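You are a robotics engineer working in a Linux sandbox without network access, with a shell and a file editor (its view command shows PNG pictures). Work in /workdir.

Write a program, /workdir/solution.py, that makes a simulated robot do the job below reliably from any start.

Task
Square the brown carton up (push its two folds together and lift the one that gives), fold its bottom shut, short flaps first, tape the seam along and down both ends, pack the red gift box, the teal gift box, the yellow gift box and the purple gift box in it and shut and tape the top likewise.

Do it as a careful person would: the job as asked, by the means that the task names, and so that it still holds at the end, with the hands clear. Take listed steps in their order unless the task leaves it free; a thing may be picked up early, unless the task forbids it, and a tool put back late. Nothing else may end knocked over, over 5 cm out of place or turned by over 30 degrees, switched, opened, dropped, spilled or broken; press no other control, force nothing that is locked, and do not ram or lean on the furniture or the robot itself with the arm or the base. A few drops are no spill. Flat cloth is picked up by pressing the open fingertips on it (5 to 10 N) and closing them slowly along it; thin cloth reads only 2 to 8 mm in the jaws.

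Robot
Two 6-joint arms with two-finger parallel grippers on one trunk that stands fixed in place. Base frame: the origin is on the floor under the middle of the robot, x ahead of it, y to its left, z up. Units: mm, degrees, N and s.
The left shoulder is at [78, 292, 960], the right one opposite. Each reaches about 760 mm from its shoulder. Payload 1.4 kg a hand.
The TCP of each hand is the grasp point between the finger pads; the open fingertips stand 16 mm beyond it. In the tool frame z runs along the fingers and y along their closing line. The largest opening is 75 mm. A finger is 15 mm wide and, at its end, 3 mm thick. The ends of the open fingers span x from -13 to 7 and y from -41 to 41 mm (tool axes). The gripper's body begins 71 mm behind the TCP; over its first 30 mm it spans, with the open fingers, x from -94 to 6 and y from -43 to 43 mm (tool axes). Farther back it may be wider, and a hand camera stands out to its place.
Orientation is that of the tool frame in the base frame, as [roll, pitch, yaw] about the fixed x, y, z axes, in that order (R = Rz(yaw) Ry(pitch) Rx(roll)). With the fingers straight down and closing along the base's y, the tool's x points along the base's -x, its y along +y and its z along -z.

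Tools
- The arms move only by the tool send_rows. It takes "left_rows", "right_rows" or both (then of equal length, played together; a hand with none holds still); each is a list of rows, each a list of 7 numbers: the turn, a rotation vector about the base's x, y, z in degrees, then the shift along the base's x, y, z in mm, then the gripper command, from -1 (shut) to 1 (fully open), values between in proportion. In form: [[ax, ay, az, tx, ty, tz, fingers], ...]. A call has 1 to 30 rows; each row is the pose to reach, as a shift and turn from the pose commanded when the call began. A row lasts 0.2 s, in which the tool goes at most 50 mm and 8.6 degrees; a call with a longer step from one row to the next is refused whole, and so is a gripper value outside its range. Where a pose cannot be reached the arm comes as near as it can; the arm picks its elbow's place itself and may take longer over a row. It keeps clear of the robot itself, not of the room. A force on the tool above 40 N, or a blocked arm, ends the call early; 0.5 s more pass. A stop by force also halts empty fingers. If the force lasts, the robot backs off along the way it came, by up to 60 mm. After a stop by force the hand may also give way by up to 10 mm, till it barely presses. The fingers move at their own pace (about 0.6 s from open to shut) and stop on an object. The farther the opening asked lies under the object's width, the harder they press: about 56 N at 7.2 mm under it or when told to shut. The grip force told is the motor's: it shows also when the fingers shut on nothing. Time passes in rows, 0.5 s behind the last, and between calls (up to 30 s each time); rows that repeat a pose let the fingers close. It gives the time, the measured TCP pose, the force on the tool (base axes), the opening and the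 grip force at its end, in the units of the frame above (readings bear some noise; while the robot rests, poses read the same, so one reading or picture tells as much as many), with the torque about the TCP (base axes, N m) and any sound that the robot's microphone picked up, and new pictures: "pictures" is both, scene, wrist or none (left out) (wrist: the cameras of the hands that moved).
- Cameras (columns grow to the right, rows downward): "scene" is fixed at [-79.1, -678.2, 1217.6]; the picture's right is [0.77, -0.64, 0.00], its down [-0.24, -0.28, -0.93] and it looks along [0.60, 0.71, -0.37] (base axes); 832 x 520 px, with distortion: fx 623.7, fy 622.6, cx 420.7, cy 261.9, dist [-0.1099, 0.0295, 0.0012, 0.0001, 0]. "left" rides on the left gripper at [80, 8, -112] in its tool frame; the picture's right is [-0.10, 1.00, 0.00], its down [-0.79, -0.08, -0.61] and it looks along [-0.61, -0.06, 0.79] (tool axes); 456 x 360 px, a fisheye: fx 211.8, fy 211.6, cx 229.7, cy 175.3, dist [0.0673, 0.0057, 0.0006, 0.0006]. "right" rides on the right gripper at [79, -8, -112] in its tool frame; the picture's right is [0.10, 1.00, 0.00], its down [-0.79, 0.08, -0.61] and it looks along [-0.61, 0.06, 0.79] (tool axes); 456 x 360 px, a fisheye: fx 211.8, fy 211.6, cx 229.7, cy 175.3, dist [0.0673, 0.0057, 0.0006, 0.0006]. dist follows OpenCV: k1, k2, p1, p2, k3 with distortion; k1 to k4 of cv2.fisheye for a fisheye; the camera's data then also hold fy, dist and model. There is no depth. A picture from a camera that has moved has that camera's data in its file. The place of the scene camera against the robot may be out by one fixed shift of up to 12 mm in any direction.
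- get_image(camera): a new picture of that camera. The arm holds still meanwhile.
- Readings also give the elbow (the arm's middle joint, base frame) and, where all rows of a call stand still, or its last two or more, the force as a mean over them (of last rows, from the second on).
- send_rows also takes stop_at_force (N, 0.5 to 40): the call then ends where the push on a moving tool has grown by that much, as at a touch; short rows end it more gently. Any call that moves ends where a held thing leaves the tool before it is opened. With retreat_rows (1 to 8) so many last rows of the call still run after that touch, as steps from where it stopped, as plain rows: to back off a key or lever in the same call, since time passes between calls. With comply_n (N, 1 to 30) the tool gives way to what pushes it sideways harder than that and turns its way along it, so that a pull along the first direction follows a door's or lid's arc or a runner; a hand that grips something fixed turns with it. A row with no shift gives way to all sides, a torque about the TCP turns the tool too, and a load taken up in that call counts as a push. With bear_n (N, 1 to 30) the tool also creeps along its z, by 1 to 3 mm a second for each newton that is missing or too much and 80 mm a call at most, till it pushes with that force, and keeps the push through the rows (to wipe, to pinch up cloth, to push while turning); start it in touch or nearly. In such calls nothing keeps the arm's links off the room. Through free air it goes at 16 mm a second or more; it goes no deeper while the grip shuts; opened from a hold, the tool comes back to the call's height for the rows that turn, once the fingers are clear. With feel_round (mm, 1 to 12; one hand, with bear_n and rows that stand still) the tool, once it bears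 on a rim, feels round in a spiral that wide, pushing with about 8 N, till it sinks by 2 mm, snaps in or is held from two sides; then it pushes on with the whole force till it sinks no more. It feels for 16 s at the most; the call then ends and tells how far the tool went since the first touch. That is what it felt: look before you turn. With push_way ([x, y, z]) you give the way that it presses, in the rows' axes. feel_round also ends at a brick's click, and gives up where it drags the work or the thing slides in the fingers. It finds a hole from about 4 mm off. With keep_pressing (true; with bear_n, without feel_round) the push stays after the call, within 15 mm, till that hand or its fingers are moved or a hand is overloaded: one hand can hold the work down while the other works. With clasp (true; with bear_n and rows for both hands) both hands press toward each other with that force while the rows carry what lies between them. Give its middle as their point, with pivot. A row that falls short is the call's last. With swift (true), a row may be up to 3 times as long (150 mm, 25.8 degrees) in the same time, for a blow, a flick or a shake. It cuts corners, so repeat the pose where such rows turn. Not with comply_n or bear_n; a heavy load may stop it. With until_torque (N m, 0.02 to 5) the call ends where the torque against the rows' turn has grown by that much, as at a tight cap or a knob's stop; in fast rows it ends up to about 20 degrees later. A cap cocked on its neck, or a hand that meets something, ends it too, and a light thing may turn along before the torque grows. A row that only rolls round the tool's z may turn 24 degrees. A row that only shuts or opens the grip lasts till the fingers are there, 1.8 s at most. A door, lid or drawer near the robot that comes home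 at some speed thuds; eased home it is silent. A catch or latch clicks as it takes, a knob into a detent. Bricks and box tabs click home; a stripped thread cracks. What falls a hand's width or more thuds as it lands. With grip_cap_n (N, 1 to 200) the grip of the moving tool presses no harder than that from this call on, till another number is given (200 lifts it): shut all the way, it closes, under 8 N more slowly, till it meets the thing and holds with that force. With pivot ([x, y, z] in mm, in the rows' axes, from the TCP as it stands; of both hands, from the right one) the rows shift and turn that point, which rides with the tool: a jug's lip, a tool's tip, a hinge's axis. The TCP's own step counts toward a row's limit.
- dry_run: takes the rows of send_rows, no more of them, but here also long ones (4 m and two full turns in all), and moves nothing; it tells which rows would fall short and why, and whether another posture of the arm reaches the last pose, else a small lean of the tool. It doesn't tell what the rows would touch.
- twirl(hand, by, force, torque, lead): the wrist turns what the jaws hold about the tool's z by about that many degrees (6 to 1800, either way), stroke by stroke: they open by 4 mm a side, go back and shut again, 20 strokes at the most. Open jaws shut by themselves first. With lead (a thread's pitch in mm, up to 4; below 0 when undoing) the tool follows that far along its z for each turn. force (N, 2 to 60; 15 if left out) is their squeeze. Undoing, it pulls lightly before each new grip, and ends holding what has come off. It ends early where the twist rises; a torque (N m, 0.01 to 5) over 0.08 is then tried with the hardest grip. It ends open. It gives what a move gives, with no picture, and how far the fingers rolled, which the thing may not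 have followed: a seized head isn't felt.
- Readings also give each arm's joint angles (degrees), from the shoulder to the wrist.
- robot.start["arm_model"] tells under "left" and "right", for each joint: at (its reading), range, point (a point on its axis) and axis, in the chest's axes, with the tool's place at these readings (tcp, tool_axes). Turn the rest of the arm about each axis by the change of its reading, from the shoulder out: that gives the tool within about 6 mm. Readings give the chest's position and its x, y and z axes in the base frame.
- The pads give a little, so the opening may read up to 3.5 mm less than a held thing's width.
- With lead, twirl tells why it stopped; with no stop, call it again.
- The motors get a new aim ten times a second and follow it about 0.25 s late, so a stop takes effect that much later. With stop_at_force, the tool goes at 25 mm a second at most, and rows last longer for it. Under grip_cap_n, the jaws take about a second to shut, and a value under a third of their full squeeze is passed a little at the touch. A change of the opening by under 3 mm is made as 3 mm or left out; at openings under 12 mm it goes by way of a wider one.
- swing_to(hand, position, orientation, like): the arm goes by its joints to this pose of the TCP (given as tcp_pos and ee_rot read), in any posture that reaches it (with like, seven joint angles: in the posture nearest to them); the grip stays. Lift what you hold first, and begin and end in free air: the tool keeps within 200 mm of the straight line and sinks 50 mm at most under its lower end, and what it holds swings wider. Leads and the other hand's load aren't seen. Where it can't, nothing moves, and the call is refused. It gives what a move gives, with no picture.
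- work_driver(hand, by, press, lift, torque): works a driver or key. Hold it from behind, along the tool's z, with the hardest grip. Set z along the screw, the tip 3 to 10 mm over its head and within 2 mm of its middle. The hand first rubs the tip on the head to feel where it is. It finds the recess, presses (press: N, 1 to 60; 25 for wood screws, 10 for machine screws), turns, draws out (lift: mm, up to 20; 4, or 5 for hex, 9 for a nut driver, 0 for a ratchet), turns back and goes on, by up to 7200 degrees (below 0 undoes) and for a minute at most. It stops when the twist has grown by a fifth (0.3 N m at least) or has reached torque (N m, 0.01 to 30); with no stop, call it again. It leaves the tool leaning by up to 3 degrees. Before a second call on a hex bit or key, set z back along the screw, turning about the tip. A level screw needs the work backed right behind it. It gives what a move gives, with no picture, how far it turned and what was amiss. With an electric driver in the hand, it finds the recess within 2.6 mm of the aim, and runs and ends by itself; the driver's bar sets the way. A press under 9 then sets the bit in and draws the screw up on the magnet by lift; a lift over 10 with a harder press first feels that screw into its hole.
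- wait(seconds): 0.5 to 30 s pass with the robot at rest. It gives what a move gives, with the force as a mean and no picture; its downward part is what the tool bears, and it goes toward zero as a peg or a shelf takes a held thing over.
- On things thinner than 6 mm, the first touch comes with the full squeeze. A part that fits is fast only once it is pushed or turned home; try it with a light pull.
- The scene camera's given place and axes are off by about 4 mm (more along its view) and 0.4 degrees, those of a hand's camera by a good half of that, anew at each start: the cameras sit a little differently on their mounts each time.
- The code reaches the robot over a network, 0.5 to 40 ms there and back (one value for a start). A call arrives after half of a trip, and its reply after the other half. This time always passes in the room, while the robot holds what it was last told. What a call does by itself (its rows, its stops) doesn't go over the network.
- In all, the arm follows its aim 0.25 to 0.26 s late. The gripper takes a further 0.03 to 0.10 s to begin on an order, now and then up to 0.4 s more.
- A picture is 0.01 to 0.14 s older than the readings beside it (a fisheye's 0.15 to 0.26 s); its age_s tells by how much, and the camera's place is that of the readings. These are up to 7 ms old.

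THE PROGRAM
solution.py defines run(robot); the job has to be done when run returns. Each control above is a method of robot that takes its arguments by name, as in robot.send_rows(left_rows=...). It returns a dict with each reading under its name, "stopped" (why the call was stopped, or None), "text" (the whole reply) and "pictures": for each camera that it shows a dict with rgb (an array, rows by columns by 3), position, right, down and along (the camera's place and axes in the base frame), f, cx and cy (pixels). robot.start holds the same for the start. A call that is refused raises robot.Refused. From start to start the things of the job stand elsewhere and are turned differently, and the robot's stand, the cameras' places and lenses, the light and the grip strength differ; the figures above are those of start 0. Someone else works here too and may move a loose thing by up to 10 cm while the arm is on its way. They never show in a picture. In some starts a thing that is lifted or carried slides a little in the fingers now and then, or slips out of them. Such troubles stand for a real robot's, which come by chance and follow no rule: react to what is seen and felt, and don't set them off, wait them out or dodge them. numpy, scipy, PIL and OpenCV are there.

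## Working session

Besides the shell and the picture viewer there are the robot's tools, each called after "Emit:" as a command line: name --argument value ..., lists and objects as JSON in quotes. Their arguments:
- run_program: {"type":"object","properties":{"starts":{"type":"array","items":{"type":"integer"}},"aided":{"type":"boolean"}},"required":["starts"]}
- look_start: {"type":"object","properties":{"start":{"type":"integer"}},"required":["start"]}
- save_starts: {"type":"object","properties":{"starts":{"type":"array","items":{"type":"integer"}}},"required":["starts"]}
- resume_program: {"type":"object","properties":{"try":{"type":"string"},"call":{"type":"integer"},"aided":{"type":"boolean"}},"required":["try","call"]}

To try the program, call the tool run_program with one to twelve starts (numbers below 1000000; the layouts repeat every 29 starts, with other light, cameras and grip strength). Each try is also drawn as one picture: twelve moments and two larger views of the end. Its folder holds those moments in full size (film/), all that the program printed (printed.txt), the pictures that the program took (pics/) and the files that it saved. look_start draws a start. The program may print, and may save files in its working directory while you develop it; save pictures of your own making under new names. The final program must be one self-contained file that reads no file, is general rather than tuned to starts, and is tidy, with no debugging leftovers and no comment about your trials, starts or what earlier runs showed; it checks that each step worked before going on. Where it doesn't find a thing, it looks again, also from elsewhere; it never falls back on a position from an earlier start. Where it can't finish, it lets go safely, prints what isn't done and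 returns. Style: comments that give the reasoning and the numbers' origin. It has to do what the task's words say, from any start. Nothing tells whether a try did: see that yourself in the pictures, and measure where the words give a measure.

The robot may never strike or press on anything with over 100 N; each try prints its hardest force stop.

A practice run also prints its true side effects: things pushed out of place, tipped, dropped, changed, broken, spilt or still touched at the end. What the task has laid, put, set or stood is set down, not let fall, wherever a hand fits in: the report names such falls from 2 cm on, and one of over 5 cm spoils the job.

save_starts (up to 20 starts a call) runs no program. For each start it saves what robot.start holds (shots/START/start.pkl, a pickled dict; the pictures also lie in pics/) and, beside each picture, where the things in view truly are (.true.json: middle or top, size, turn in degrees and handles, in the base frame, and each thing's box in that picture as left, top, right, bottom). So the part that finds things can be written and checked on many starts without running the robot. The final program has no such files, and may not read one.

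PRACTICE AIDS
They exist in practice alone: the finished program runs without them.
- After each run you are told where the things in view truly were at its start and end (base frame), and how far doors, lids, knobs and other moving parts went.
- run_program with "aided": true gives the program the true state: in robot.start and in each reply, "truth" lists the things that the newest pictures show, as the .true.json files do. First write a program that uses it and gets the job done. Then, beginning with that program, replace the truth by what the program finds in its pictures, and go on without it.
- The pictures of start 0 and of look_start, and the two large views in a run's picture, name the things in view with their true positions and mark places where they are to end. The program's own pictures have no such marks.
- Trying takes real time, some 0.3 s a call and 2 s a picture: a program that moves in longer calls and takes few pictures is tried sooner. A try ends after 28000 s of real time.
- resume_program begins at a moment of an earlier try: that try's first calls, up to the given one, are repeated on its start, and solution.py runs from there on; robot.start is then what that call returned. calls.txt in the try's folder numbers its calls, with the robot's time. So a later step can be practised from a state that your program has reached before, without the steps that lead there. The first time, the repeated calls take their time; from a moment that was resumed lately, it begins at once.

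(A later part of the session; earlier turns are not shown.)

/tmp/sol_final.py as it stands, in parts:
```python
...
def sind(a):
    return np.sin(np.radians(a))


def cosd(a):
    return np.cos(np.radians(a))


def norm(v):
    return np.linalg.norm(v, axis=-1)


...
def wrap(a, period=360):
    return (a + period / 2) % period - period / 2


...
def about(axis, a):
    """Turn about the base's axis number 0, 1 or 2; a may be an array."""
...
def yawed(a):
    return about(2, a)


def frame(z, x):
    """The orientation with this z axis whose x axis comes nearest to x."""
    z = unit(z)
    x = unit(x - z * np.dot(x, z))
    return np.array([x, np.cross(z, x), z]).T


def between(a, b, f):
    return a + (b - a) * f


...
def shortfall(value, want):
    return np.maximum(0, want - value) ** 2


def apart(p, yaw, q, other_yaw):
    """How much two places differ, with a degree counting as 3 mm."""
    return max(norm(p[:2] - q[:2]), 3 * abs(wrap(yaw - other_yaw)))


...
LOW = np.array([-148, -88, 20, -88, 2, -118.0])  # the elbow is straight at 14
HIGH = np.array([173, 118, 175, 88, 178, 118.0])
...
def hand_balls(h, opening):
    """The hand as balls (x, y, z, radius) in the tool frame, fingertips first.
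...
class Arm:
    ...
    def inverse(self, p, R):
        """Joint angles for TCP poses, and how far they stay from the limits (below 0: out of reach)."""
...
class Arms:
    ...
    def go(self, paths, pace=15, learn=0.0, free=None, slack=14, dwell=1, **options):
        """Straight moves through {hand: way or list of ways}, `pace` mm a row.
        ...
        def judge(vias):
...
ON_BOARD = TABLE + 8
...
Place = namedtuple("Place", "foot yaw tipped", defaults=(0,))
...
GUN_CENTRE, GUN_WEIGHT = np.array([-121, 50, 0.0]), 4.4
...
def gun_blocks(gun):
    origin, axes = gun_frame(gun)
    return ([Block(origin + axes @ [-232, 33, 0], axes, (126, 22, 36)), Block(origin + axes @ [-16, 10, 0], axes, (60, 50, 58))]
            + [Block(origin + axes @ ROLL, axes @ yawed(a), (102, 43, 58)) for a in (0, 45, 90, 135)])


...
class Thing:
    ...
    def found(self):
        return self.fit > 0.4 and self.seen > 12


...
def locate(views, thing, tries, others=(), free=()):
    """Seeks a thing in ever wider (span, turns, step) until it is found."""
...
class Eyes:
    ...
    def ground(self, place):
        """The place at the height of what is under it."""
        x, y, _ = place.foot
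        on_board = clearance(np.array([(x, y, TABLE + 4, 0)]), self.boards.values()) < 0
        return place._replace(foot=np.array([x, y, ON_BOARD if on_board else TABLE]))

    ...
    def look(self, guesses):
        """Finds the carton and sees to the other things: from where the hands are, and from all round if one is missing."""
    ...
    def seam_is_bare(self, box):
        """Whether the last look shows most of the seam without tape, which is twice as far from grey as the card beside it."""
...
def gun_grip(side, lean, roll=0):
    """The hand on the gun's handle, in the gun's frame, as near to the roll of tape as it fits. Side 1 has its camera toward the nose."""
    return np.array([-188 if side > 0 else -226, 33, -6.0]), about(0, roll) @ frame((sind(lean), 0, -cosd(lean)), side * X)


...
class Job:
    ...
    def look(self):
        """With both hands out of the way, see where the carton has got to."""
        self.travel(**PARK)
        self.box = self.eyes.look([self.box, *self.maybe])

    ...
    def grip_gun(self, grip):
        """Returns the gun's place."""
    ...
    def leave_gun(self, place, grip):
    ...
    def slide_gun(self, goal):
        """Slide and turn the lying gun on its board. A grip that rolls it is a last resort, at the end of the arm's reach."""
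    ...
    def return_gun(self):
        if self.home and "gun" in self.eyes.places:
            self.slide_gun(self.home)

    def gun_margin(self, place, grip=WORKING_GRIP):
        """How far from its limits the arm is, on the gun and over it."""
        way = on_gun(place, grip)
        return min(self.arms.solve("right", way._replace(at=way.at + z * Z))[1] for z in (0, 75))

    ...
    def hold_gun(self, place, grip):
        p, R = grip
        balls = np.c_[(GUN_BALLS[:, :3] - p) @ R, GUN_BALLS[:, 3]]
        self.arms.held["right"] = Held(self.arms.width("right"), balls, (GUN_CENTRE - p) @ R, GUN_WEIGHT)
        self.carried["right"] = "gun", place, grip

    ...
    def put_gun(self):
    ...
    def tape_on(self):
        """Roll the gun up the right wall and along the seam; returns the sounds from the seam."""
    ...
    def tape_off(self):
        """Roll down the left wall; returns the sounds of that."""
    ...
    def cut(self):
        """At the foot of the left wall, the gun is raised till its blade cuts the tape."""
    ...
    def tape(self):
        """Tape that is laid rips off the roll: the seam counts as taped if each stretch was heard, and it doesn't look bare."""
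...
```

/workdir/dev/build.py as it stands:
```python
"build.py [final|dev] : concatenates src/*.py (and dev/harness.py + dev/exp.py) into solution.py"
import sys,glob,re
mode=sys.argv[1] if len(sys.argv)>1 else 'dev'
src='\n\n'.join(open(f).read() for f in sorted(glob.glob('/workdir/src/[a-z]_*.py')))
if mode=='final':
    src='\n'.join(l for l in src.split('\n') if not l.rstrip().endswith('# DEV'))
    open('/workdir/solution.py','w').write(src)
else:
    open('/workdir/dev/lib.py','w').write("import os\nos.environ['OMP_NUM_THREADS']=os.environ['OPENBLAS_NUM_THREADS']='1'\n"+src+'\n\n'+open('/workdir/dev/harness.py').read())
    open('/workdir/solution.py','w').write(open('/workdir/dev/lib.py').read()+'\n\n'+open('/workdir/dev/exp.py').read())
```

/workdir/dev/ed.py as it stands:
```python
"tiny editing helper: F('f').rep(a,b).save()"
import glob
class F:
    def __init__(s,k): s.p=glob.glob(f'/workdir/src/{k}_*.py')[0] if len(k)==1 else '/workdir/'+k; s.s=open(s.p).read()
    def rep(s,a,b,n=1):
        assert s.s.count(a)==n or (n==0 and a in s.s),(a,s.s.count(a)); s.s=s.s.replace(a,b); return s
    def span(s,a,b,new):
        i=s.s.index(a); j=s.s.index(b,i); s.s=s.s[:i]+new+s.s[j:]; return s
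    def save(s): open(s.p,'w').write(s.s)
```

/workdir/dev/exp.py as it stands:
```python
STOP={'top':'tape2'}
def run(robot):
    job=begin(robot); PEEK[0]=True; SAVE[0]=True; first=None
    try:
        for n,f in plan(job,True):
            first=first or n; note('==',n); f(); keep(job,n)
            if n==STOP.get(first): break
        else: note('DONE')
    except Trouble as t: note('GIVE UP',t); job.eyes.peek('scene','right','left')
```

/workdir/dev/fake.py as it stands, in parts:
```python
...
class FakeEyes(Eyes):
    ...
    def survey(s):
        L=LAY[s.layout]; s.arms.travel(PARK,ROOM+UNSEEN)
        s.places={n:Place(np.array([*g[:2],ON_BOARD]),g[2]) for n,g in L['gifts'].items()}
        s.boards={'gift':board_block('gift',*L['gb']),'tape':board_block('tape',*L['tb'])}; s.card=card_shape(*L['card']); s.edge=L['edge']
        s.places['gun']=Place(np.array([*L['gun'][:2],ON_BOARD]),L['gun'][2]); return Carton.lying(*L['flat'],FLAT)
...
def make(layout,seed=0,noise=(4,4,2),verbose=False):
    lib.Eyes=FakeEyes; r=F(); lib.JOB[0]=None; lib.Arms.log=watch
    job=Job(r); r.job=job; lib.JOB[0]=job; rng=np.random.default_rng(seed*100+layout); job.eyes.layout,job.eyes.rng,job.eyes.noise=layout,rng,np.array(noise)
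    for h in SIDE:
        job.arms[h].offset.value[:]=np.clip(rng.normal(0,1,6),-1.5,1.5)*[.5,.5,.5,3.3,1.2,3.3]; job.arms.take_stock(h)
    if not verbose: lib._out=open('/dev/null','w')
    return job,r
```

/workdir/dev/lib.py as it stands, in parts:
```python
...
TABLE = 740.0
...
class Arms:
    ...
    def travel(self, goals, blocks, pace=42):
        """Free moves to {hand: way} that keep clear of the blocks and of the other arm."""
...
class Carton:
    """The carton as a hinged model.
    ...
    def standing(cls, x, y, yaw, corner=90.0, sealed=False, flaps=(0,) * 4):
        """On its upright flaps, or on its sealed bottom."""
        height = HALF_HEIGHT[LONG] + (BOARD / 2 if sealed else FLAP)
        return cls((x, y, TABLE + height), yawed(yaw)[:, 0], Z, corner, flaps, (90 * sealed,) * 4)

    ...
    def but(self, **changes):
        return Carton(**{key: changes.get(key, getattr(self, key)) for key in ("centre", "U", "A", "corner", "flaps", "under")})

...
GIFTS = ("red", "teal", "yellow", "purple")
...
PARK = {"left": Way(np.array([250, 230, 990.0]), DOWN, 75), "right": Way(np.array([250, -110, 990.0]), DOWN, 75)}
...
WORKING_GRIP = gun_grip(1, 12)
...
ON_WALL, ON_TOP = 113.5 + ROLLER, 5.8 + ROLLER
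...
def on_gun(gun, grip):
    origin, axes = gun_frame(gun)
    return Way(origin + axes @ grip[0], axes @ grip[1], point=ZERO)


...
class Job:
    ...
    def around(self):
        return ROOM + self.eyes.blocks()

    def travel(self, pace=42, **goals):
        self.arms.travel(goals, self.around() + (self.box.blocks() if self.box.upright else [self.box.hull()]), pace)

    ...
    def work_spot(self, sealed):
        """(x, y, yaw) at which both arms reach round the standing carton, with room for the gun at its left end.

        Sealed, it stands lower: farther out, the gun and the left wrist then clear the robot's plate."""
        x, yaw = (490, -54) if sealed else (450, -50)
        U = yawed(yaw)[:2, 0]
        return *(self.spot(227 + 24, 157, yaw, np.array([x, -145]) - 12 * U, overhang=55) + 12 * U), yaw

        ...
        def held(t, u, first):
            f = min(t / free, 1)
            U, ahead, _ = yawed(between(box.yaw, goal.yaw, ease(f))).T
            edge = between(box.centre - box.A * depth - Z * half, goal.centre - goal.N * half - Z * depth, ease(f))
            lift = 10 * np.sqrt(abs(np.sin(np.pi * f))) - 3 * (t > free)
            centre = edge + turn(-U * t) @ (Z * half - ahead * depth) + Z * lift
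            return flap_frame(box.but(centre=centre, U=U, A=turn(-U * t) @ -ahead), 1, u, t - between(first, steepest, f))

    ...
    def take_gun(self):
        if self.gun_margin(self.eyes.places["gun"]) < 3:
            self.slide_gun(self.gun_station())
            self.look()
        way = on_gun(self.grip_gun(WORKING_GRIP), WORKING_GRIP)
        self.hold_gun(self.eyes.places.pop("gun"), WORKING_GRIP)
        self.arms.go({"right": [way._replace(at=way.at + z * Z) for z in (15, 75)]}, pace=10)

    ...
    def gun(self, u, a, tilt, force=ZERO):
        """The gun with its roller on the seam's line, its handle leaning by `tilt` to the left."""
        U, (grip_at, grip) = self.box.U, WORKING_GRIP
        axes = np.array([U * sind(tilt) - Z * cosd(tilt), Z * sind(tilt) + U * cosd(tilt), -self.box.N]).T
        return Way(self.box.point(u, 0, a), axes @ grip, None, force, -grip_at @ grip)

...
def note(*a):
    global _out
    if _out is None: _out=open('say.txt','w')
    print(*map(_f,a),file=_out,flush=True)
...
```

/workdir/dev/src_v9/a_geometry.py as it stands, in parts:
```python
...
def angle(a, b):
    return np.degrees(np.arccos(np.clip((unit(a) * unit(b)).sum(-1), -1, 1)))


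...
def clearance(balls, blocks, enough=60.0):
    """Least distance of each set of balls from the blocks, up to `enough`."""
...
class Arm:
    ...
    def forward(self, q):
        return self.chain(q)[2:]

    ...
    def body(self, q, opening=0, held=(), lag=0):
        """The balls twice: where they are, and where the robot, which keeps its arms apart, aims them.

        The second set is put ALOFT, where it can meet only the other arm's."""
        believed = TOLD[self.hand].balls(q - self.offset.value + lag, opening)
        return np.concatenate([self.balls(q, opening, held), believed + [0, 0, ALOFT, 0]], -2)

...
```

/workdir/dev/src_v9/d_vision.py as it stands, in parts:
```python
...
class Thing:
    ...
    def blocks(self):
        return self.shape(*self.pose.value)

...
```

```bash
cd /workdir/dev && sed -n 96,109p ../src/a_geometry.py; sed -n 168,201p ../src/a_geometry.py; sed -n 212,250p ../src/d_vision.py; cat > t41.py <<'E'
from fake import *
def one(L):
  out=[]
  for sealed in (False,True):
    job,r=make(L); job.box=job.eyes.survey(); job.berth=job.box=Carton.standing(*job.work_spot(sealed),90,sealed).but(flaps=(90,90,48,48))
    if sealed:
        for g in GIFTS: del job.eyes.places[g]
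    job.travel(**PARK)
    while job.take_gun() is False: pass
    st=job.carried['right'][1].foot; old=job.arms.play; A=job.arms
    def play(tr,**k):
        if 'right' in tr:
            t=tr['right']; q=t[:,:6]+A['right'].offset.value; p,R=A['right'].forward(q); c=p+R@A.held['right'].centre; G=R@WORKING_GRIP[1].T; lev=angle(G[...,2],Z)<50
            room=clearance(A.body('right',q),job.around()+job.box.blocks())
            out.append(f"n{len(t)} dy{c[:,1].min()-st[1]:4.0f} x{c[:,0].min():.0f} h{c[lev,2].max()-769:4.0f} r{room[2:-2].min():3.0f} |")
        old(tr,**k)
    A.play=play
    job.travel(pace=26,right=job.gun(ON_WALL+40,-20,-3))
    A.play=old; job.box=job.box.but(flaps=(90,)*4); job.travel(pace=26,right=job.gun(ON_WALL,80,0)); A.play=play
    w=on_gun(job.carried['right'][1],WORKING_GRIP); job.travel(pace=26,right=w._replace(at=w.at+75*Z))
  return f'{L:2d} '+' '.join(out)
from multiprocessing import Pool
with Pool(2) as p:
    for s in p.imap(one,range(29)): print(s,flush=True)
E
python3 t41.py
```

```text
def ease(f):
    f = np.clip(f, 0, 1)
    return f * f * (3 - 2 * f)


def shortfall(value, want):
    return np.maximum(0, want - value) ** 2


def apart(p, yaw, q, other_yaw):
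    """How much two places differ, with a degree counting as 3 mm."""
    return max(norm(p[:2] - q[:2]), 3 * abs(wrap(yaw - other_yaw)))




def clearance(balls, blocks, enough=60.0):
    """Least distance of each set of balls from the blocks, up to `enough`."""
    flat = balls.reshape(-1, 4).T.astype(np.float32)
    least = np.full(flat.shape[1], enough, np.float32)
    for block in blocks:
        close = np.flatnonzero(flat[2] - flat[3] < block.top + enough)
        least[close] = np.minimum(least[close], block.distance(flat[:3, close]) - flat[3, close])
    return least.reshape(balls.shape[:-1]).min(-1).astype(float)


def dots(points):
    """Points as balls of no size."""
    return np.concatenate([points, np.zeros(points.shape[:-1] + (1,))], -1)


def floor_room(points, blocks):
    """Least distance of each set of points on the table from the blocks, of which even a thin board counts as a wall."""
    return clearance(dots(points), [Block(b.centre, b.axes, 2 * b.half + 200 * (b.axes[2, 2] > 0.99) * Z) for b in blocks])


def gap(a, b):
    """Least distance between two bodies; the thin fingertips are left out."""
    if a.ndim > b.ndim and len(a) > 1 and a.size * b.shape[-2] > 8e6:  # in parts, to save memory
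        return np.concatenate([gap(part, b) for part in np.array_split(a, 2)])
    a, b = (v[..., v.reshape(-1, *v.shape[-2:])[0, :, 3] >= 5, :] for v in (a, b))
    a, b = ((v - [400, 0, 950, 0]).astype(np.float32) for v in (a, b))
    square = a[..., :3] @ np.swapaxes(-2 * b[..., :3], -1, -2)
    square += (a[..., :, None, :3] ** 2).sum(-1) + 1
    square += (b[..., None, :, :3] ** 2).sum(-1)
    return ((np.sqrt(square) - a[..., :, None, 3]).min(-2) - b[..., 3]).min(-1).astype(float)


class Thing:
    """Something to be fitted to pictures: shape(*pose) gives its blocks; a pose starts with x, y and yaw."""

    def __init__(self, shape, colour, pose, spread=(15, 15, 10)):
        self.shape, self.colour, self.pose = shape, colour, Guess(pose, spread)
        self.sought = self.seen = self.fit = 0  # points of the outline in view, those found, and their share

    def blocks(self):
        return self.shape(*self.pose.value)

    def found(self):
        return self.fit > 0.4 and self.seen > 12


def rim(view, blocks, count=60):
    """At most so many points of the silhouette, and their outward normals."""
    index, local, _, normals = outline(view, blocks, ())
    some = np.unique(np.linspace(0, len(index), count, endpoint=False).astype(int))[:len(index)]
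    return placed(blocks, index[some], local[some]), normals[some]


def search(views, thing, span, turns, step):
    """Puts the thing where its colour ends best along its outline, within `span` (x, y) of where it is."""
    x, y, yaw, *rest = thing.pose.value
    shifts = np.array(list(product(*(np.arange(-s, s + 1, step) for s in span), [0])), np.float32)
    scores = np.zeros((len(turns), len(shifts)))
    for score, by in zip(scores, turns):
        blocks = thing.shape(x, y, yaw + by, *rest)
        for view in views:
            points, normals = rim(view, blocks, 40)
            if len(points):
                inside, outside = (shifts[:, None] + np.float32(points + side * step * normals) for side in (-0.8, 0.8))
                score += view.contrast(thing.colour, inside, outside)
    i, j = np.unravel_index(scores.argmax(), scores.shape)
    thing.pose.value[:3] = thing.pose.mean[:3] = x + shifts[j, 0], y + shifts[j, 1], yaw + turns[i]
    note('search', thing.colour, thing.pose.value[:3], scores.max() / len(views))  # DEV


def align(view, things, doubt):
 0 n35 dy -11 x399 h 250 r 28 | n32 dy -14 x530 h 242 r 55 | n35 dy -70 x549 h 252 r 60 | n32 dy -14 x549 h 203 r 60 |
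 1 n35 dy  -9 x421 h 258 r 43 | n32 dy -15 x549 h 249 r 60 | n40 dy  -3 x598 h 258 r 60 | n32 dy -15 x572 h 210 r 60 |
 2 n35 dy -94 x399 h 215 r 60 | n33 dy -15 x545 h 244 r 60 | n38 dy -44 x458 h 196 r 60 | n32 dy -15 x558 h 208 r 60 |
 3 n36 dy -78 x402 h 220 r 60 | n32 dy -16 x532 h 236 r 56 | n40 dy -90 x385 h 191 r 60 | n32 dy -16 x538 h 197 r 60 |
 4 n37 dy -70 x451 h 330 r 60 | n32 dy -15 x581 h 247 r 60 | n35 dy-104 x564 h 168 r 60 | n32 dy -15 x576 h 217 r 60 |
 5 n38 dy -22 x446 h 233 r 42 | n32 dy -14 x556 h 247 r 60 | n35 dy -48 x491 h 175 r 60 | n32 dy -14 x579 h 207 r 60 |
 6 n34 dy -98 x410 h 205 r 60 | n32 dy -15 x541 h 240 r 59 | n33 dy-120 x518 h 231 r 60 | n32 dy -15 x559 h 201 r 60 |
 7 n40 dy-105 x359 h 217 r 60 | n33 dy -15 x542 h 244 r 60 | n36 dy -17 x473 h 267 r 50 | n32 dy -15 x543 h 207 r 60 |
 8 n35 dy -87 x417 h 209 r 60 | n32 dy -15 x547 h 242 r 60 | n36 dy -11 x578 h 165 r 60 | n32 dy -15 x566 h 203 r 60 |
 9 n37 dy -23 x423 h 286 r 60 | n33 dy -15 x550 h 249 r 60 | n34 dy -15 x462 h 245 r 60 | n33 dy -15 x563 h 211 r 60 |
10 n37 dy -28 x432 h 255 r 47 | n32 dy -15 x543 h 244 r 60 | n34 dy-103 x516 h 156 r 60 | n32 dy -15 x557 h 206 r 60 |
11 n35 dy -47 x346 h 204 r 60 | n33 dy -16 x521 h 242 r 60 | n39 dy  -7 x456 h 228 r 60 | n33 dy -16 x521 h 206 r 60 |
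12 n33 dy -33 x390 h 280 r 60 | n33 dy -16 x517 h 241 r 50 | n35 dy  -6 x377 h 235 r 45 | n32 dy -16 x535 h 205 r 60 |
13 n37 dy -31 x453 h 256 r 45 | n32 dy -15 x552 h 249 r 60 | n37 dy -97 x442 h 158 r 60 | n32 dy -15 x574 h 209 r 60 |
14 n35 dy -21 x419 h 191 r 60 | n33 dy -16 x524 h 240 r 60 | n38 dy -35 x421 h 195 r 60 | n32 dy -16 x524 h 203 r 60 |
15 n34 dy -13 x553 h 154 r 60 | n33 dy -15 x552 h 252 r 60 | n36 dy -44 x482 h 181 r 60 | n32 dy -15 x575 h 215 r 60 |
16 n34 dy-121 x433 h 214 r 60 | n32 dy -14 x548 h 244 r 60 | n39 dy-140 x462 h 180 r 60 | n32 dy -14 x569 h 205 r 60 |
17 n43 dy  -8 x366 h 232 r 45 | n33 dy -15 x521 h 244 r 60 | n37 dy-116 x411 h 200 r 60 | n32 dy -15 x542 h 208 r 60 |
18 n37 dy -38 x488 h 292 r 48 | n32 dy -14 x589 h 245 r 53 | n35 dy -72 x609 h 261 r 60 | n32 dy -14 x586 h 214 r 60 |
19 n35 dy -14 x394 h 305 r 53 | n39 dy-114 x538 h 210 r 60 | n35 dy -23 x371 h 225 r 54 | n32 dy -15 x538 h 196 r 60 |
20 n38 dy -10 x363 h 272 r 30 | n33 dy -16 x502 h 232 r 55 | n35 dy -13 x408 h 163 r 60 | n32 dy -16 x502 h 196 r 60 |
21 n42 dy  -7 x378 h 233 r 51 | n33 dy -15 x540 h 242 r 60 | n42 dy -99 x399 h 201 r 60 | n32 dy -15 x559 h 205 r 60 |
22 n38 dy -58 x420 h 322 r 60 | n33 dy -15 x550 h 243 r 60 | n33 dy -30 x474 h 255 r 60 | n33 dy -15 x568 h 206 r 60 |
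23 n41 dy   2 x574 h 240 r 60 | n32 dy -15 x548 h 254 r 60 | n39 dy -15 x606 h 232 r 60 | n32 dy -15 x575 h 214 r 60 |
24 n37 dy -29 x359 h 313 r 51 | n34 dy -16 x510 h 241 r 60 | n39 dy -73 x363 h 201 r 51 | n33 dy -16 x510 h 203 r 60 |
25 n35 dy  -9 x432 h 258 r 51 | n32 dy -15 x561 h 252 r 60 | n35 dy-103 x554 h 162 r 60 | n32 dy -15 x585 h 213 r 60 |
26 n35 dy -93 x425 h 214 r 60 | n32 dy -15 x553 h 247 r 60 | n37 dy -22 x576 h 202 r 60 | n32 dy -15 x574 h 208 r 60 |
27 n39 dy-111 x356 h 214 r 60 | n32 dy -15 x534 h 241 r 60 | n38 dy -47 x439 h 195 r 60 | n32 dy -15 x536 h 203 r 60 |
28 n40 dy  -0 x391 h 242 r 28 | n33 dy -16 x524 h 236 r 58 | n36 dy -28 x431 h 256 r 60 | n33 dy -16 x524 h 199 r 60 |
```

```bash
cd /workdir/dev && cat > /tmp/e.py <<'E'
from ed import F
F('b').rep("""            stride = np.abs(np.diff(knots, axis=1) * [1, 1, 1, 0.6, 0.6, 0.5]).max(-1)
""","""            stride = norm(np.diff(knots, axis=1) * [1.5, 1.5, 1.5, 0.6, 0.6, 0.5])  # the first three joints swing the hand farthest
""").rep("""                noise = rng.normal(0, spread, (40, 2, 6)) * (np.arange(40) > 0)[:, None, None]
                best = judge(np.clip(best[2] + noise, LOW + 4, HIGH - 4))
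""","""                noise = rng.normal(0, spread, (40, 2, 6)) * (np.arange(40) > 0)[:, None, None]
                tauter = between(best[2], straight, rng.choice([0, 0, 0.5, 1], (16, 2, 6)))  # a detour is to be no wider than it must
                best = judge(np.clip([*best[2] + noise, *tauter], LOW + 4, HIGH - 4))
""").save()
E
cp /tmp/e.py e_tmp.py && python3 e_tmp.py && python3 build.py && cp /tmp/sol_final.py ../solution.py && python3 t41.py
```

```text
 0 n32 dy  -7 x556 h 211 r 38 | n32 dy -14 x530 h 242 r 55 | n31 dy -10 x544 h 147 r 48 | n32 dy -14 x549 h 203 r 60 |
 1 n32 dy  -0 x587 h 186 r 54 | n32 dy -15 x549 h 249 r 60 | n31 dy  -1 x593 h 149 r 60 | n32 dy -15 x572 h 210 r 60 |
 2 n33 dy  -4 x557 h 195 r 43 | n33 dy -15 x545 h 244 r 60 | n32 dy  -3 x564 h 170 r 42 | n32 dy -15 x558 h 208 r 60 |
 3 n32 dy -12 x541 h 188 r 43 | n32 dy -16 x532 h 236 r 56 | n32 dy -14 x544 h 161 r 58 | n32 dy -16 x538 h 197 r 60 |
 4 n32 dy   1 x605 h 186 r 53 | n32 dy -15 x581 h 247 r 60 | n32 dy  -2 x601 h 172 r 47 | n32 dy -15 x576 h 217 r 60 |
 5 n31 dy  -3 x579 h 194 r 44 | n32 dy -14 x556 h 247 r 60 | n31 dy  -4 x599 h 170 r 42 | n32 dy -14 x579 h 207 r 60 |
 6 n32 dy  -1 x565 h 177 r 44 | n32 dy -15 x541 h 240 r 59 | n30 dy  -7 x562 h 176 r 42 | n32 dy -15 x559 h 201 r 60 |
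 7 n32 dy  -2 x548 h 204 r 41 | n33 dy -15 x542 h 244 r 60 | n32 dy  -2 x548 h 164 r 43 | n32 dy -15 x543 h 207 r 60 |
 8 n32 dy  -1 x571 h 179 r 48 | n32 dy -15 x547 h 242 r 60 | n31 dy  -6 x567 h 168 r 39 | n32 dy -15 x566 h 203 r 60 |
 9 n33 dy   0 x568 h 203 r 45 | n33 dy -15 x550 h 249 r 60 | n33 dy  -1 x569 h 169 r 50 | n33 dy -15 x563 h 211 r 60 |
10 n32 dy  -3 x561 h 203 r 41 | n32 dy -15 x543 h 244 r 60 | n32 dy  -3 x561 h 161 r 43 | n32 dy -15 x557 h 206 r 60 |
11 n33 dy  -1 x527 h 199 r 46 | n33 dy -16 x521 h 242 r 60 | n33 dy  -2 x528 h 162 r 42 | n33 dy -16 x521 h 206 r 60 |
12 n33 dy -13 x540 h 202 r 45 | n33 dy -16 x517 h 241 r 50 | n35 dy -19 x538 h 164 r 53 | n32 dy -16 x535 h 205 r 60 |
13 n33 dy  -2 x576 h 202 r 42 | n32 dy -15 x552 h 249 r 60 | n32 dy  -2 x582 h 147 r 51 | n32 dy -15 x574 h 209 r 60 |
14 n33 dy  -6 x528 h 195 r 54 | n33 dy -16 x524 h 240 r 60 | n32 dy  -2 x530 h 160 r 57 | n32 dy -16 x524 h 203 r 60 |
15 n33 dy  -2 x581 h 206 r 41 | n33 dy -15 x552 h 252 r 60 | n33 dy  -2 x589 h 150 r 60 | n32 dy -15 x575 h 215 r 60 |
16 n32 dy  -3 x569 h 198 r 39 | n32 dy -14 x548 h 244 r 60 | n32 dy  -3 x581 h 163 r 54 | n32 dy -14 x569 h 205 r 60 |
17 n33 dy   0 x553 h 183 r 45 | n33 dy -15 x521 h 244 r 60 | n32 dy -12 x556 h 175 r 49 | n32 dy -15 x542 h 208 r 60 |
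18 n32 dy -10 x615 h 249 r 45 | n32 dy -14 x589 h 245 r 53 | n32 dy  -7 x604 h 172 r 54 | n32 dy -14 x586 h 214 r 60 |
19 n33 dy -11 x539 h 190 r 56 | n32 dy -15 x534 h 250 r 54 | n31 dy -14 x545 h 174 r 56 | n32 dy -15 x538 h 196 r 60 |
20 n33 dy -13 x507 h 177 r 44 | n33 dy -16 x502 h 232 r 55 | n32 dy  -6 x510 h 171 r 55 | n32 dy -16 x502 h 196 r 60 |
21 n33 dy  -2 x559 h 204 r 40 | n33 dy -15 x540 h 242 r 60 | n32 dy  -3 x565 h 170 r 57 | n32 dy -15 x559 h 205 r 60 |
22 n33 dy -11 x570 h 202 r 46 | n33 dy -15 x550 h 243 r 60 | n32 dy -10 x556 h 160 r 60 | n33 dy -15 x568 h 206 r 60 |
23 n33 dy  -2 x581 h 207 r 42 | n32 dy -15 x548 h 254 r 60 | n32 dy  -3 x593 h 167 r 44 | n32 dy -15 x575 h 214 r 60 |
24 n36 dy -12 x502 h 176 r 43 | n34 dy -16 x510 h 241 r 60 | n35 dy  -9 x504 h 124 r 43 | n33 dy -16 x510 h 203 r 60 |
25 n33 dy  -1 x590 h 205 r 42 | n32 dy -15 x561 h 252 r 60 | n32 dy  -2 x598 h 167 r 51 | n32 dy -15 x585 h 213 r 60 |
26 n32 dy  -0 x585 h 184 r 58 | n32 dy -15 x553 h 247 r 60 | n31 dy  -3 x586 h 170 r 43 | n32 dy -15 x574 h 208 r 60 |
27 n32 dy  -0 x542 h 178 r 57 | n32 dy -15 x534 h 241 r 60 | n31 dy  -4 x540 h 157 r 43 | n32 dy -15 x536 h 203 r 60 |
28 n33 dy  -3 x530 h 204 r 37 | n33 dy -16 x524 h 236 r 58 | n32 dy  -2 x531 h 141 r 51 | n33 dy -16 x524 h 199 r 60 |
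```

```bash
cd /workdir/dev && grep -n "gun_margin\|self.strips\|take_gun\|note('tape\|seam_is_bare" ../src/*.py *.py | grep -v "^lib.py\|^final_v1" | cut -c1-170; sed -n '/def grip_gun/,/def gun(self/p' ../src/f_steps.py | grep -n "DEV"; sed -n '/    def tape(self)/,/turning over/p' ../src/f_steps.py; sed -n '/def find_loose/,/def sight/p' ../src/e_eyes.py | grep DEV; cat ed.py
```

```text
../src/e_eyes.py:321:    def seam_is_bare(self, box):
../src/e_eyes.py:328:        note('tape', best)  # DEV
../src/f_steps.py:105:        self.strips = 0  # seams taped
../src/f_steps.py:115:        box, taped = self.box, self.strips > 0
../src/f_steps.py:118:        astray = box.upright and self.strips < 2 and self.moves < 3 and apart(box.centre, box.yaw, self.berth.centre, self.berth.yaw) > 30
../src/f_steps.py:134:                 ("tape the top", self.tape, self.strips > 1),
../src/f_steps.py:658:        margin = lambda grip: min(self.gun_margin(place, gun_grip(*grip)) for place in path(self.eyes.places["gun"]))
../src/f_steps.py:661:        note('slide', grip[0], grip[1][:, 2], min(self.gun_margin(place, grip) for place in path(self.eyes.places["gun"])))  # DEV
../src/f_steps.py:669:    def gun_margin(self, place, grip=WORKING_GRIP):
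../src/f_steps.py:678:        return min(options, key=lambda o: shortfall(self.gun_margin(o[1]), 9) + o[0] / 20 + o[1].yaw / 10)[1]
../src/f_steps.py:697:    def take_gun(self):
../src/f_steps.py:698:        if self.gun_margin(self.eyes.places["gun"]) < 3:
../src/f_steps.py:849:        self.take_gun()
../src/f_steps.py:855:        if all("rip" in heard for heard in sounds) and min(self.box.flaps) > 75 and not self.eyes.seam_is_bare(self.box):
../src/f_steps.py:856:            self.strips += 1
e2.py:16:                   key=lambda grip: min(12, *(self.gun_margin(p, grip) for p in path(self.eyes.places["gun"]))))
e2.py:19:        margin = lambda grip: min(self.gun_margin(place, gun_grip(*grip)) for place in path(self.eyes.places["gun"]))
e2.py:21:        note('slide', grip[0], grip[1][:, 2], min(self.gun_margin(place, grip) for place in path(self.eyes.places["gun"])))  # DEV
fake.py:63:    def seam_is_bare(s,*a): return 0
job.py:114:def take_gun(g,gun,turn=40):
t10.py:6:try: job.take_gun()
t13.py:8:    job.take_gun(); r.low={}
t30.py:5:g=E.places['gun']; print(g, job.home, job.gun_margin(g), job.gun_station())
t33.py:12:        job.take_gun(); job.tape_on(); U=job.box.U; cl=A.sent['left']; g=job.gun(-ON_WALL-10,-10,job.far_lean(),-Z); cr=A.command('right',g)
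t33.py:17:A.reply=r.r; job.eyes.rng=np.random.default_rng(0); job.eyes.noise=np.zeros(3); job.take_gun()
t34.py:10:        job.take_gun(); job.tape_on(); U=job.box.U; L=job.far_lean()
t40.py:5:    job.travel(**PARK); job.take_gun()
t41.py:9:    while job.take_gun() is False: pass
28:        note('slide', grip[0], grip[1][:, 2], min(self.gun_margin(place, grip) for place in path(self.eyes.places["gun"])))  # DEV
59:        note('roller', grip and grip[0] @ grip[1] - WORKING_GRIP[0] @ WORKING_GRIP[1])  # DEV
    def tape(self):
        """Tape that is laid rips off the roll: the seam counts as taped if each stretch was heard, and it doesn't look bare."""
        self.take_gun()
        sounds = self.tape_on(), self.tape_off()
        self.cut()
        self.put_gun()
        self.look()
        note('sounds', [s.count('rip') for s in sounds])  # DEV
        if all("rip" in heard for heard in sounds) and min(self.box.flaps) > 75 and not self.eyes.seam_is_bare(self.box):
            self.strips += 1

    # -------- turning over
        note('check', name, best.pose.value - best.pose.mean, round(100 * best.fit), best.seen)  # DEV
            note('FOUND', name, best.pose.value, round(100 * best.fit), best.seen)  # DEV
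        note('close', name, thing.pose.value - thing.pose.mean, round(100 * thing.fit), thing.seen, thing.sought)  # DEV
        draw(f'close{CALL[0]}.png', 1, 1.5)  # DEV
"tiny editing helper: F('f').rep(a,b).save()"
import glob
class F:
    def __init__(s,k): s.p=glob.glob(f'/workdir/src/{k}_*.py')[0] if len(k)==1 else '/workdir/'+k; s.s=open(s.p).read()
    def rep(s,a,b,n=1):
        assert s.s.count(a)==n or (n==0 and a in s.s),(a,s.s.count(a)); s.s=s.s.replace(a,b); return s
    def span(s,a,b,new):
        i=s.s.index(a); j=s.s.index(b,i); s.s=s.s[:i]+new+s.s[j:]; return s
    def save(s): open(s.p,'w').write(s.s)
```

```bash
cd /workdir/dev && cat > e_tmp.py <<'E'
from ed import F
f=F('f')
f.rep("""    return np.array([-188 if side > 0 else -226, 33, -6.0]), about(0, roll) @ frame((sind(lean), 0, -cosd(lean)), side * X)
""","""    along = -188 + 0.7 * min(lean, 0) if side > 0 else -226
    return np.array([along, 33, -6.0]), about(0, roll) @ frame((sind(lean), 0, -cosd(lean)), side * X)
""")
f.rep("""        self.strips = 0  # seams taped
""","""        self.strips = 0  # seams taped
        self.laid = False  # whether another strip has been heard, but not yet seen
""")
f.rep("""        self.box = self.eyes.look([self.box, *self.maybe])
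""","""        self.box = self.eyes.look([self.box, *self.maybe])
        if self.laid and min(self.box.flaps) > 75 and not self.eyes.seam_is_bare(self.box):
            self.strips += 1
        self.laid = False
""")
f.span("    def slide_gun(self, goal):","    def return_gun(self):",'''    def slide_gun(self, goal):
        """Slide and turn the lying gun to a place on its board, or as far toward it as one grip reaches.

        A grip that rolls it, or leans back over its roll, is a last resort at the end of the arm's reach."""
        def path(start):
            yaw = goal.yaw + wrap(start.yaw - goal.yaw)
            return [Place(between(start.foot, goal.foot, f), between(yaw, goal.yaw, f)) for f in np.linspace(0, 1, 7)]

        options, places = [], path(self.eyes.places["gun"])
        for side, lean, roll in product((-1, 1), range(-32, 33, 8), (0, -7, 7, -14, 14, -24, 24)):
            if side > 0 or lean >= 0:  # the other way round, the fingers' broad backs would meet the roll
                margins, odd = self.gun_margins(places, gun_grip(side, lean, roll)), 8 * abs(roll) - 2 * min(lean, 0)
                options += [(shortfall(margins[:count].min(), 12) + odd + unfinished, count, side, lean, roll)
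                            for count, unfinished in ((7, 0), (5, 300), (3, 400))]
        _, count, *how = min(options)
        grip = gun_grip(*how)
        note('slide', float(_), count, how, places[0])  # DEV
        places = path(self.grip_gun(grip))[:count]
        up, bearing = (35, GUN_WEIGHT) if places[0].foot[2] < goal.foot[2] - 4 else (0, 2.5)  # from the table, over the board's edge
        ways = [on_gun(place, grip) for place in places]
        self.arms.go({"right": [way._replace(at=way.at + up * Z, force=bearing * Z) for way in ways]}, pace=9)
        self.leave_gun(self.eyes.ground(places[-1]), grip)

''')
f.span("    def gun_margin(self","    def hold_gun(self",'''    def gun_margins(self, places, grip=WORKING_GRIP):
        """How far the arm is from its limits and from the carton, on the gun and over it, for each of these places."""
        arm, ways = self.arms["right"], [on_gun(place, grip) for place in places]
        q, margins = arm.inverse(np.array([[way.at, way.at + 75 * Z] for way in ways]), np.array([[way.R] * 2 for way in ways]))
        return np.minimum(margins, clearance(arm.body(q, 52), self.box.blocks())).min(1)

    def gun_station(self):
        """Where the gun must lie for the working grip, which the last joint can't turn to as the gun is found."""
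        gun = self.home or self.eyes.places["gun"]
        backs, yaws = np.array(list(product(range(0, 141, 20), range(10, 81, 3)))).T
        places = [Place(gun.foot - back * yawed(gun.yaw)[:, 0], yaw) for back, yaw in zip(backs, yaws)]
        return places[np.argmin(shortfall(self.gun_margins(places), 9) + backs / 20 + yaws / 10)]

''')
f.span("    def take_gun(self):","    def put_gun(self):",'''    def take_gun(self, station):
        """Wherever it is taken from, it will be put down at the station."""
        way = on_gun(self.grip_gun(WORKING_GRIP), WORKING_GRIP)
        del self.eyes.places["gun"]
        self.hold_gun(station, WORKING_GRIP)
        self.arms.go({"right": [way._replace(at=way.at + z * Z) for z in (15, 75)]}, pace=10)

''')
f.span("    def tape(self):","    # -------- turning over",'''    def tape(self):
        """Tape that is laid rips off the roll: the seam counts as taped if each stretch was heard, and then doesn't look bare."""
        gun, station = self.eyes.places["gun"], self.gun_station()
        if self.gun_margins([gun])[0] < 3 and apart(*gun[:2], *station[:2]) > 15:
            return self.slide_gun(station)
        self.take_gun(station)
        sounds = self.tape_on(), self.tape_off()
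        note('sounds', [s.count('rip') for s in sounds])  # DEV
        self.laid = all("rip" in heard for heard in sounds)
        self.cut()
        self.put_gun()

''')
f.save()
e=F('e')
e.rep("""            shapes = [(0, range(-90, 91, 6), 0)] if name == "gun" else""","""            shapes = [(0, range(-180, 180, 6), 0)] if name == "gun" else""")
e.rep("""                locate(views, thing, [((150, 150), turns, 6)], others)
""","""                locate(views, thing, [((150, 150), turns, 6), ((300, 300), turns, 8)][:1 + missing], others)
""")
e.save()
E
python3 e_tmp.py && python3 build.py && cp /tmp/sol_final.py ../solution.py && cat > t42.py <<'E'
from fake import *
# grips against the gun itself
g=Place(np.array([500,-500,ON_BOARD]),0)
for side,lean,roll in ((1,12,0),(1,0,0),(1,-16,0),(1,-32,0),(1,-32,24),(1,-32,-24),(1,0,24),(1,0,-24),(-1,0,0),(-1,0,24),(-1,0,-24),(1,32,24),(1,32,-24),(-1,32,24)):
    w=on_gun(g,gun_grip(side,lean,roll)); b=hand_balls('right',52).copy(); b[:,:3]=b[:,:3]@w.R.T+w.at
    print(side,lean,roll,'roll',round(clearance(b,gun_blocks(g)[1:])),'handle',round(clearance(b,gun_blocks(g)[:1])),'floor',round((b[:,2]-b[:,3]).min()-ON_BOARD))
E
python3 t42.py; cat > t43.py <<'E'
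from fake import *
def one(L):
    job,r=make(L); job.box=job.eyes.survey(); job.berth=job.box=Carton.standing(*job.work_spot(False),90,False).but(flaps=(90,90,48,48))
    job.travel(**PARK); out=[]; lib.note=lambda *a: out.append(' '.join(map(lib._f,a[:4]))) if a[0]=='slide' else None
    st=job.gun_station(); t=time.process_time(); job.slide_gun(st); out.append(f'cpu{time.process_time()-t:.1f} m{job.gun_margins([st])[0]:.0f}'); job.travel(**PARK); job.return_gun()
    return f'{L:2d} '+' | '.join(out)
from multiprocessing import Pool
with Pool(2) as p:
    for s in p.imap(one,range(29)): print(s,flush=True)
E
python3 t43.py
```

```text
1 12 0 roll 24 handle 14 floor 6
1 0 0 roll 26 handle 14 floor 7
1 -16 0 roll 27 handle 14 floor 7
1 -32 0 roll 1 handle 14 floor 7
1 -32 24 roll 0 handle 6 floor -3
1 -32 -24 roll -7 handle 6 floor -3
1 0 24 roll 26 handle 6 floor -3
1 0 -24 roll 26 handle 6 floor -3
-1 0 0 roll 10 handle 14 floor 7
-1 0 24 roll 17 handle 6 floor -3
-1 0 -24 roll -9 handle 6 floor -3
1 32 24 roll 20 handle -5 floor -4
1 32 -24 roll 20 handle -5 floor -4
-1 32 24 roll 50 handle 6 floor -3
 0 slide 0.0 7 [-1 16 0] | cpu1.4 m9 | slide 0.0 7 [-1 16 0]
 1 slide 0.0 7 [-1 24 0] | cpu1.5 m11 | slide 0.0 7 [-1 24 0]
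 2 slide 0.0 7 [-1 24 0] | cpu1.4 m9 | slide 0.0 7 [-1 24 0]
 3 slide 0.0 7 [-1 0 0] | cpu1.5 m9 | slide 0.0 7 [-1 0 0]
 4 slide 0.0 7 [-1 32 0] | cpu1.4 m9 | slide 0.0 7 [-1 32 0]
 5 slide 0.0 7 [-1 24 0] | cpu1.3 m10 | slide 0.0 7 [-1 24 0]
 6 slide 0.0 7 [-1 8 0] | cpu1.4 m10 | slide 0.0 7 [-1 8 0]
 7 slide 0.0 7 [-1 24 0] | cpu1.4 m11 | slide 0.0 7 [-1 24 0]
 8 slide 0.0 7 [-1 8 0] | cpu1.4 m9 | slide 0.0 7 [-1 8 0]
 9 slide 0.0 7 [-1 32 0] | cpu1.4 m10 | slide 0.0 7 [-1 32 0]
10 slide 0.0 7 [-1 32 0] | cpu1.4 m10 | slide 0.0 7 [-1 32 0]
11 slide 0.1 7 [-1 32 0] | cpu1.4 m9 | slide 0.1 7 [-1 32 0]
12 slide 0.0 7 [-1 0 0] | cpu1.4 m11 | slide 0.0 7 [-1 0 0]
13 slide 0.0 7 [-1 32 0] | cpu1.3 m11 | slide 0.0 7 [-1 32 0]
14 slide 0.0 7 [-1 24 0] | cpu1.3 m9 | slide 0.0 7 [-1 24 0]
15 slide 0.0 7 [-1 32 0] | cpu1.3 m10 | slide 0.0 7 [-1 32 0]
16 slide 0.0 7 [-1 32 0] | cpu1.2 m10 | slide 0.0 7 [-1 32 0]
17 slide 0.0 7 [-1 8 0] | cpu1.2 m9 | slide 0.0 7 [-1 8 0]
18 slide 0.0 7 [-1 24 0] | cpu1.2 m11 | slide 0.0 7 [-1 24 0]
19 slide 0.0 7 [-1 0 0] | cpu1.3 m11 | slide 0.0 7 [-1 0 0]
20 slide 0.0 7 [-1 0 0] | cpu1.2 m10 | slide 0.0 7 [-1 0 0]
21 slide 0.0 7 [-1 8 0] | cpu1.2 m12 | slide 0.0 7 [-1 8 0]
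22 slide 0.0 7 [-1 24 0] | cpu1.2 m10 | slide 0.0 7 [-1 24 0]
23 slide 0.0 7 [-1 32 0] | cpu1.1 m9 | slide 0.0 7 [-1 32 0]
24 slide 0.0 7 [-1 8 0] | cpu1.2 m11 | slide 0.0 7 [-1 8 0]
25 slide 0.0 7 [-1 32 0] | cpu1.2 m9 | slide 0.0 7 [-1 32 0]
26 slide 0.0 7 [-1 24 0] | cpu1.1 m11 | slide 0.0 7 [-1 24 0]
27 slide 0.0 7 [-1 24 0] | cpu1.2 m9 | slide 0.0 7 [-1 24 0]
28 slide 0.0 7 [-1 8 0] | cpu1.3 m12 | slide 0.0 7 [-1 8 0]
```

```bash
cd /workdir/dev && cat > t44.py <<'E'
from fake import *
job,r=make(2); job.box=job.eyes.survey(); job.box=Carton.standing(*job.work_spot(False),90,False).but(flaps=(90,90,48,48))
xs,ys=range(400,721,80),range(-750,-349,80)
for yaw in (-60,0,30,60,90,120,150):
    P=[Place(np.array([x,y,TABLE]),yaw) for x in xs for y in ys]; M={}
    for side,lean,roll in product((-1,1),range(-32,33,8),(0,-7,7,-14,14,-21,21)):
        if side>0 or lean>=0: M[side,lean,roll]=job.gun_margins(P,gun_grip(side,lean,roll))
    b=lambda f:np.max([m for k,m in M.items() if f(*k)],0)>0
    A=[b(lambda s,l,r:l>=0 and abs(r)<=14),b(lambda s,l,r:l>=-24 and abs(r)<=14),b(lambda s,l,r:l>=-24),b(lambda s,l,r:True)]
    c=np.select(A,['o','L','R','X'],'.').reshape(len(xs),len(ys)); print(yaw,' '.join(''.join(r) for r in c))
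E
python3 t44.py
```

```text
-60 oooooo oooooR ooooo. ooooo. ..oooo
0 oooooo oooooo oooooo .ooooo ..oooo
30 Rooooo .ooooo .Roooo ..Rooo ...Roo
60 Xooooo .Roooo ..Rooo ....Ro ......
90 .Loooo ..Looo ...Roo ...... ......
120 .XLooo ..XLLo ....RL ...... ......
150 .XLLoo ...LLL ....XX ...... ......
```

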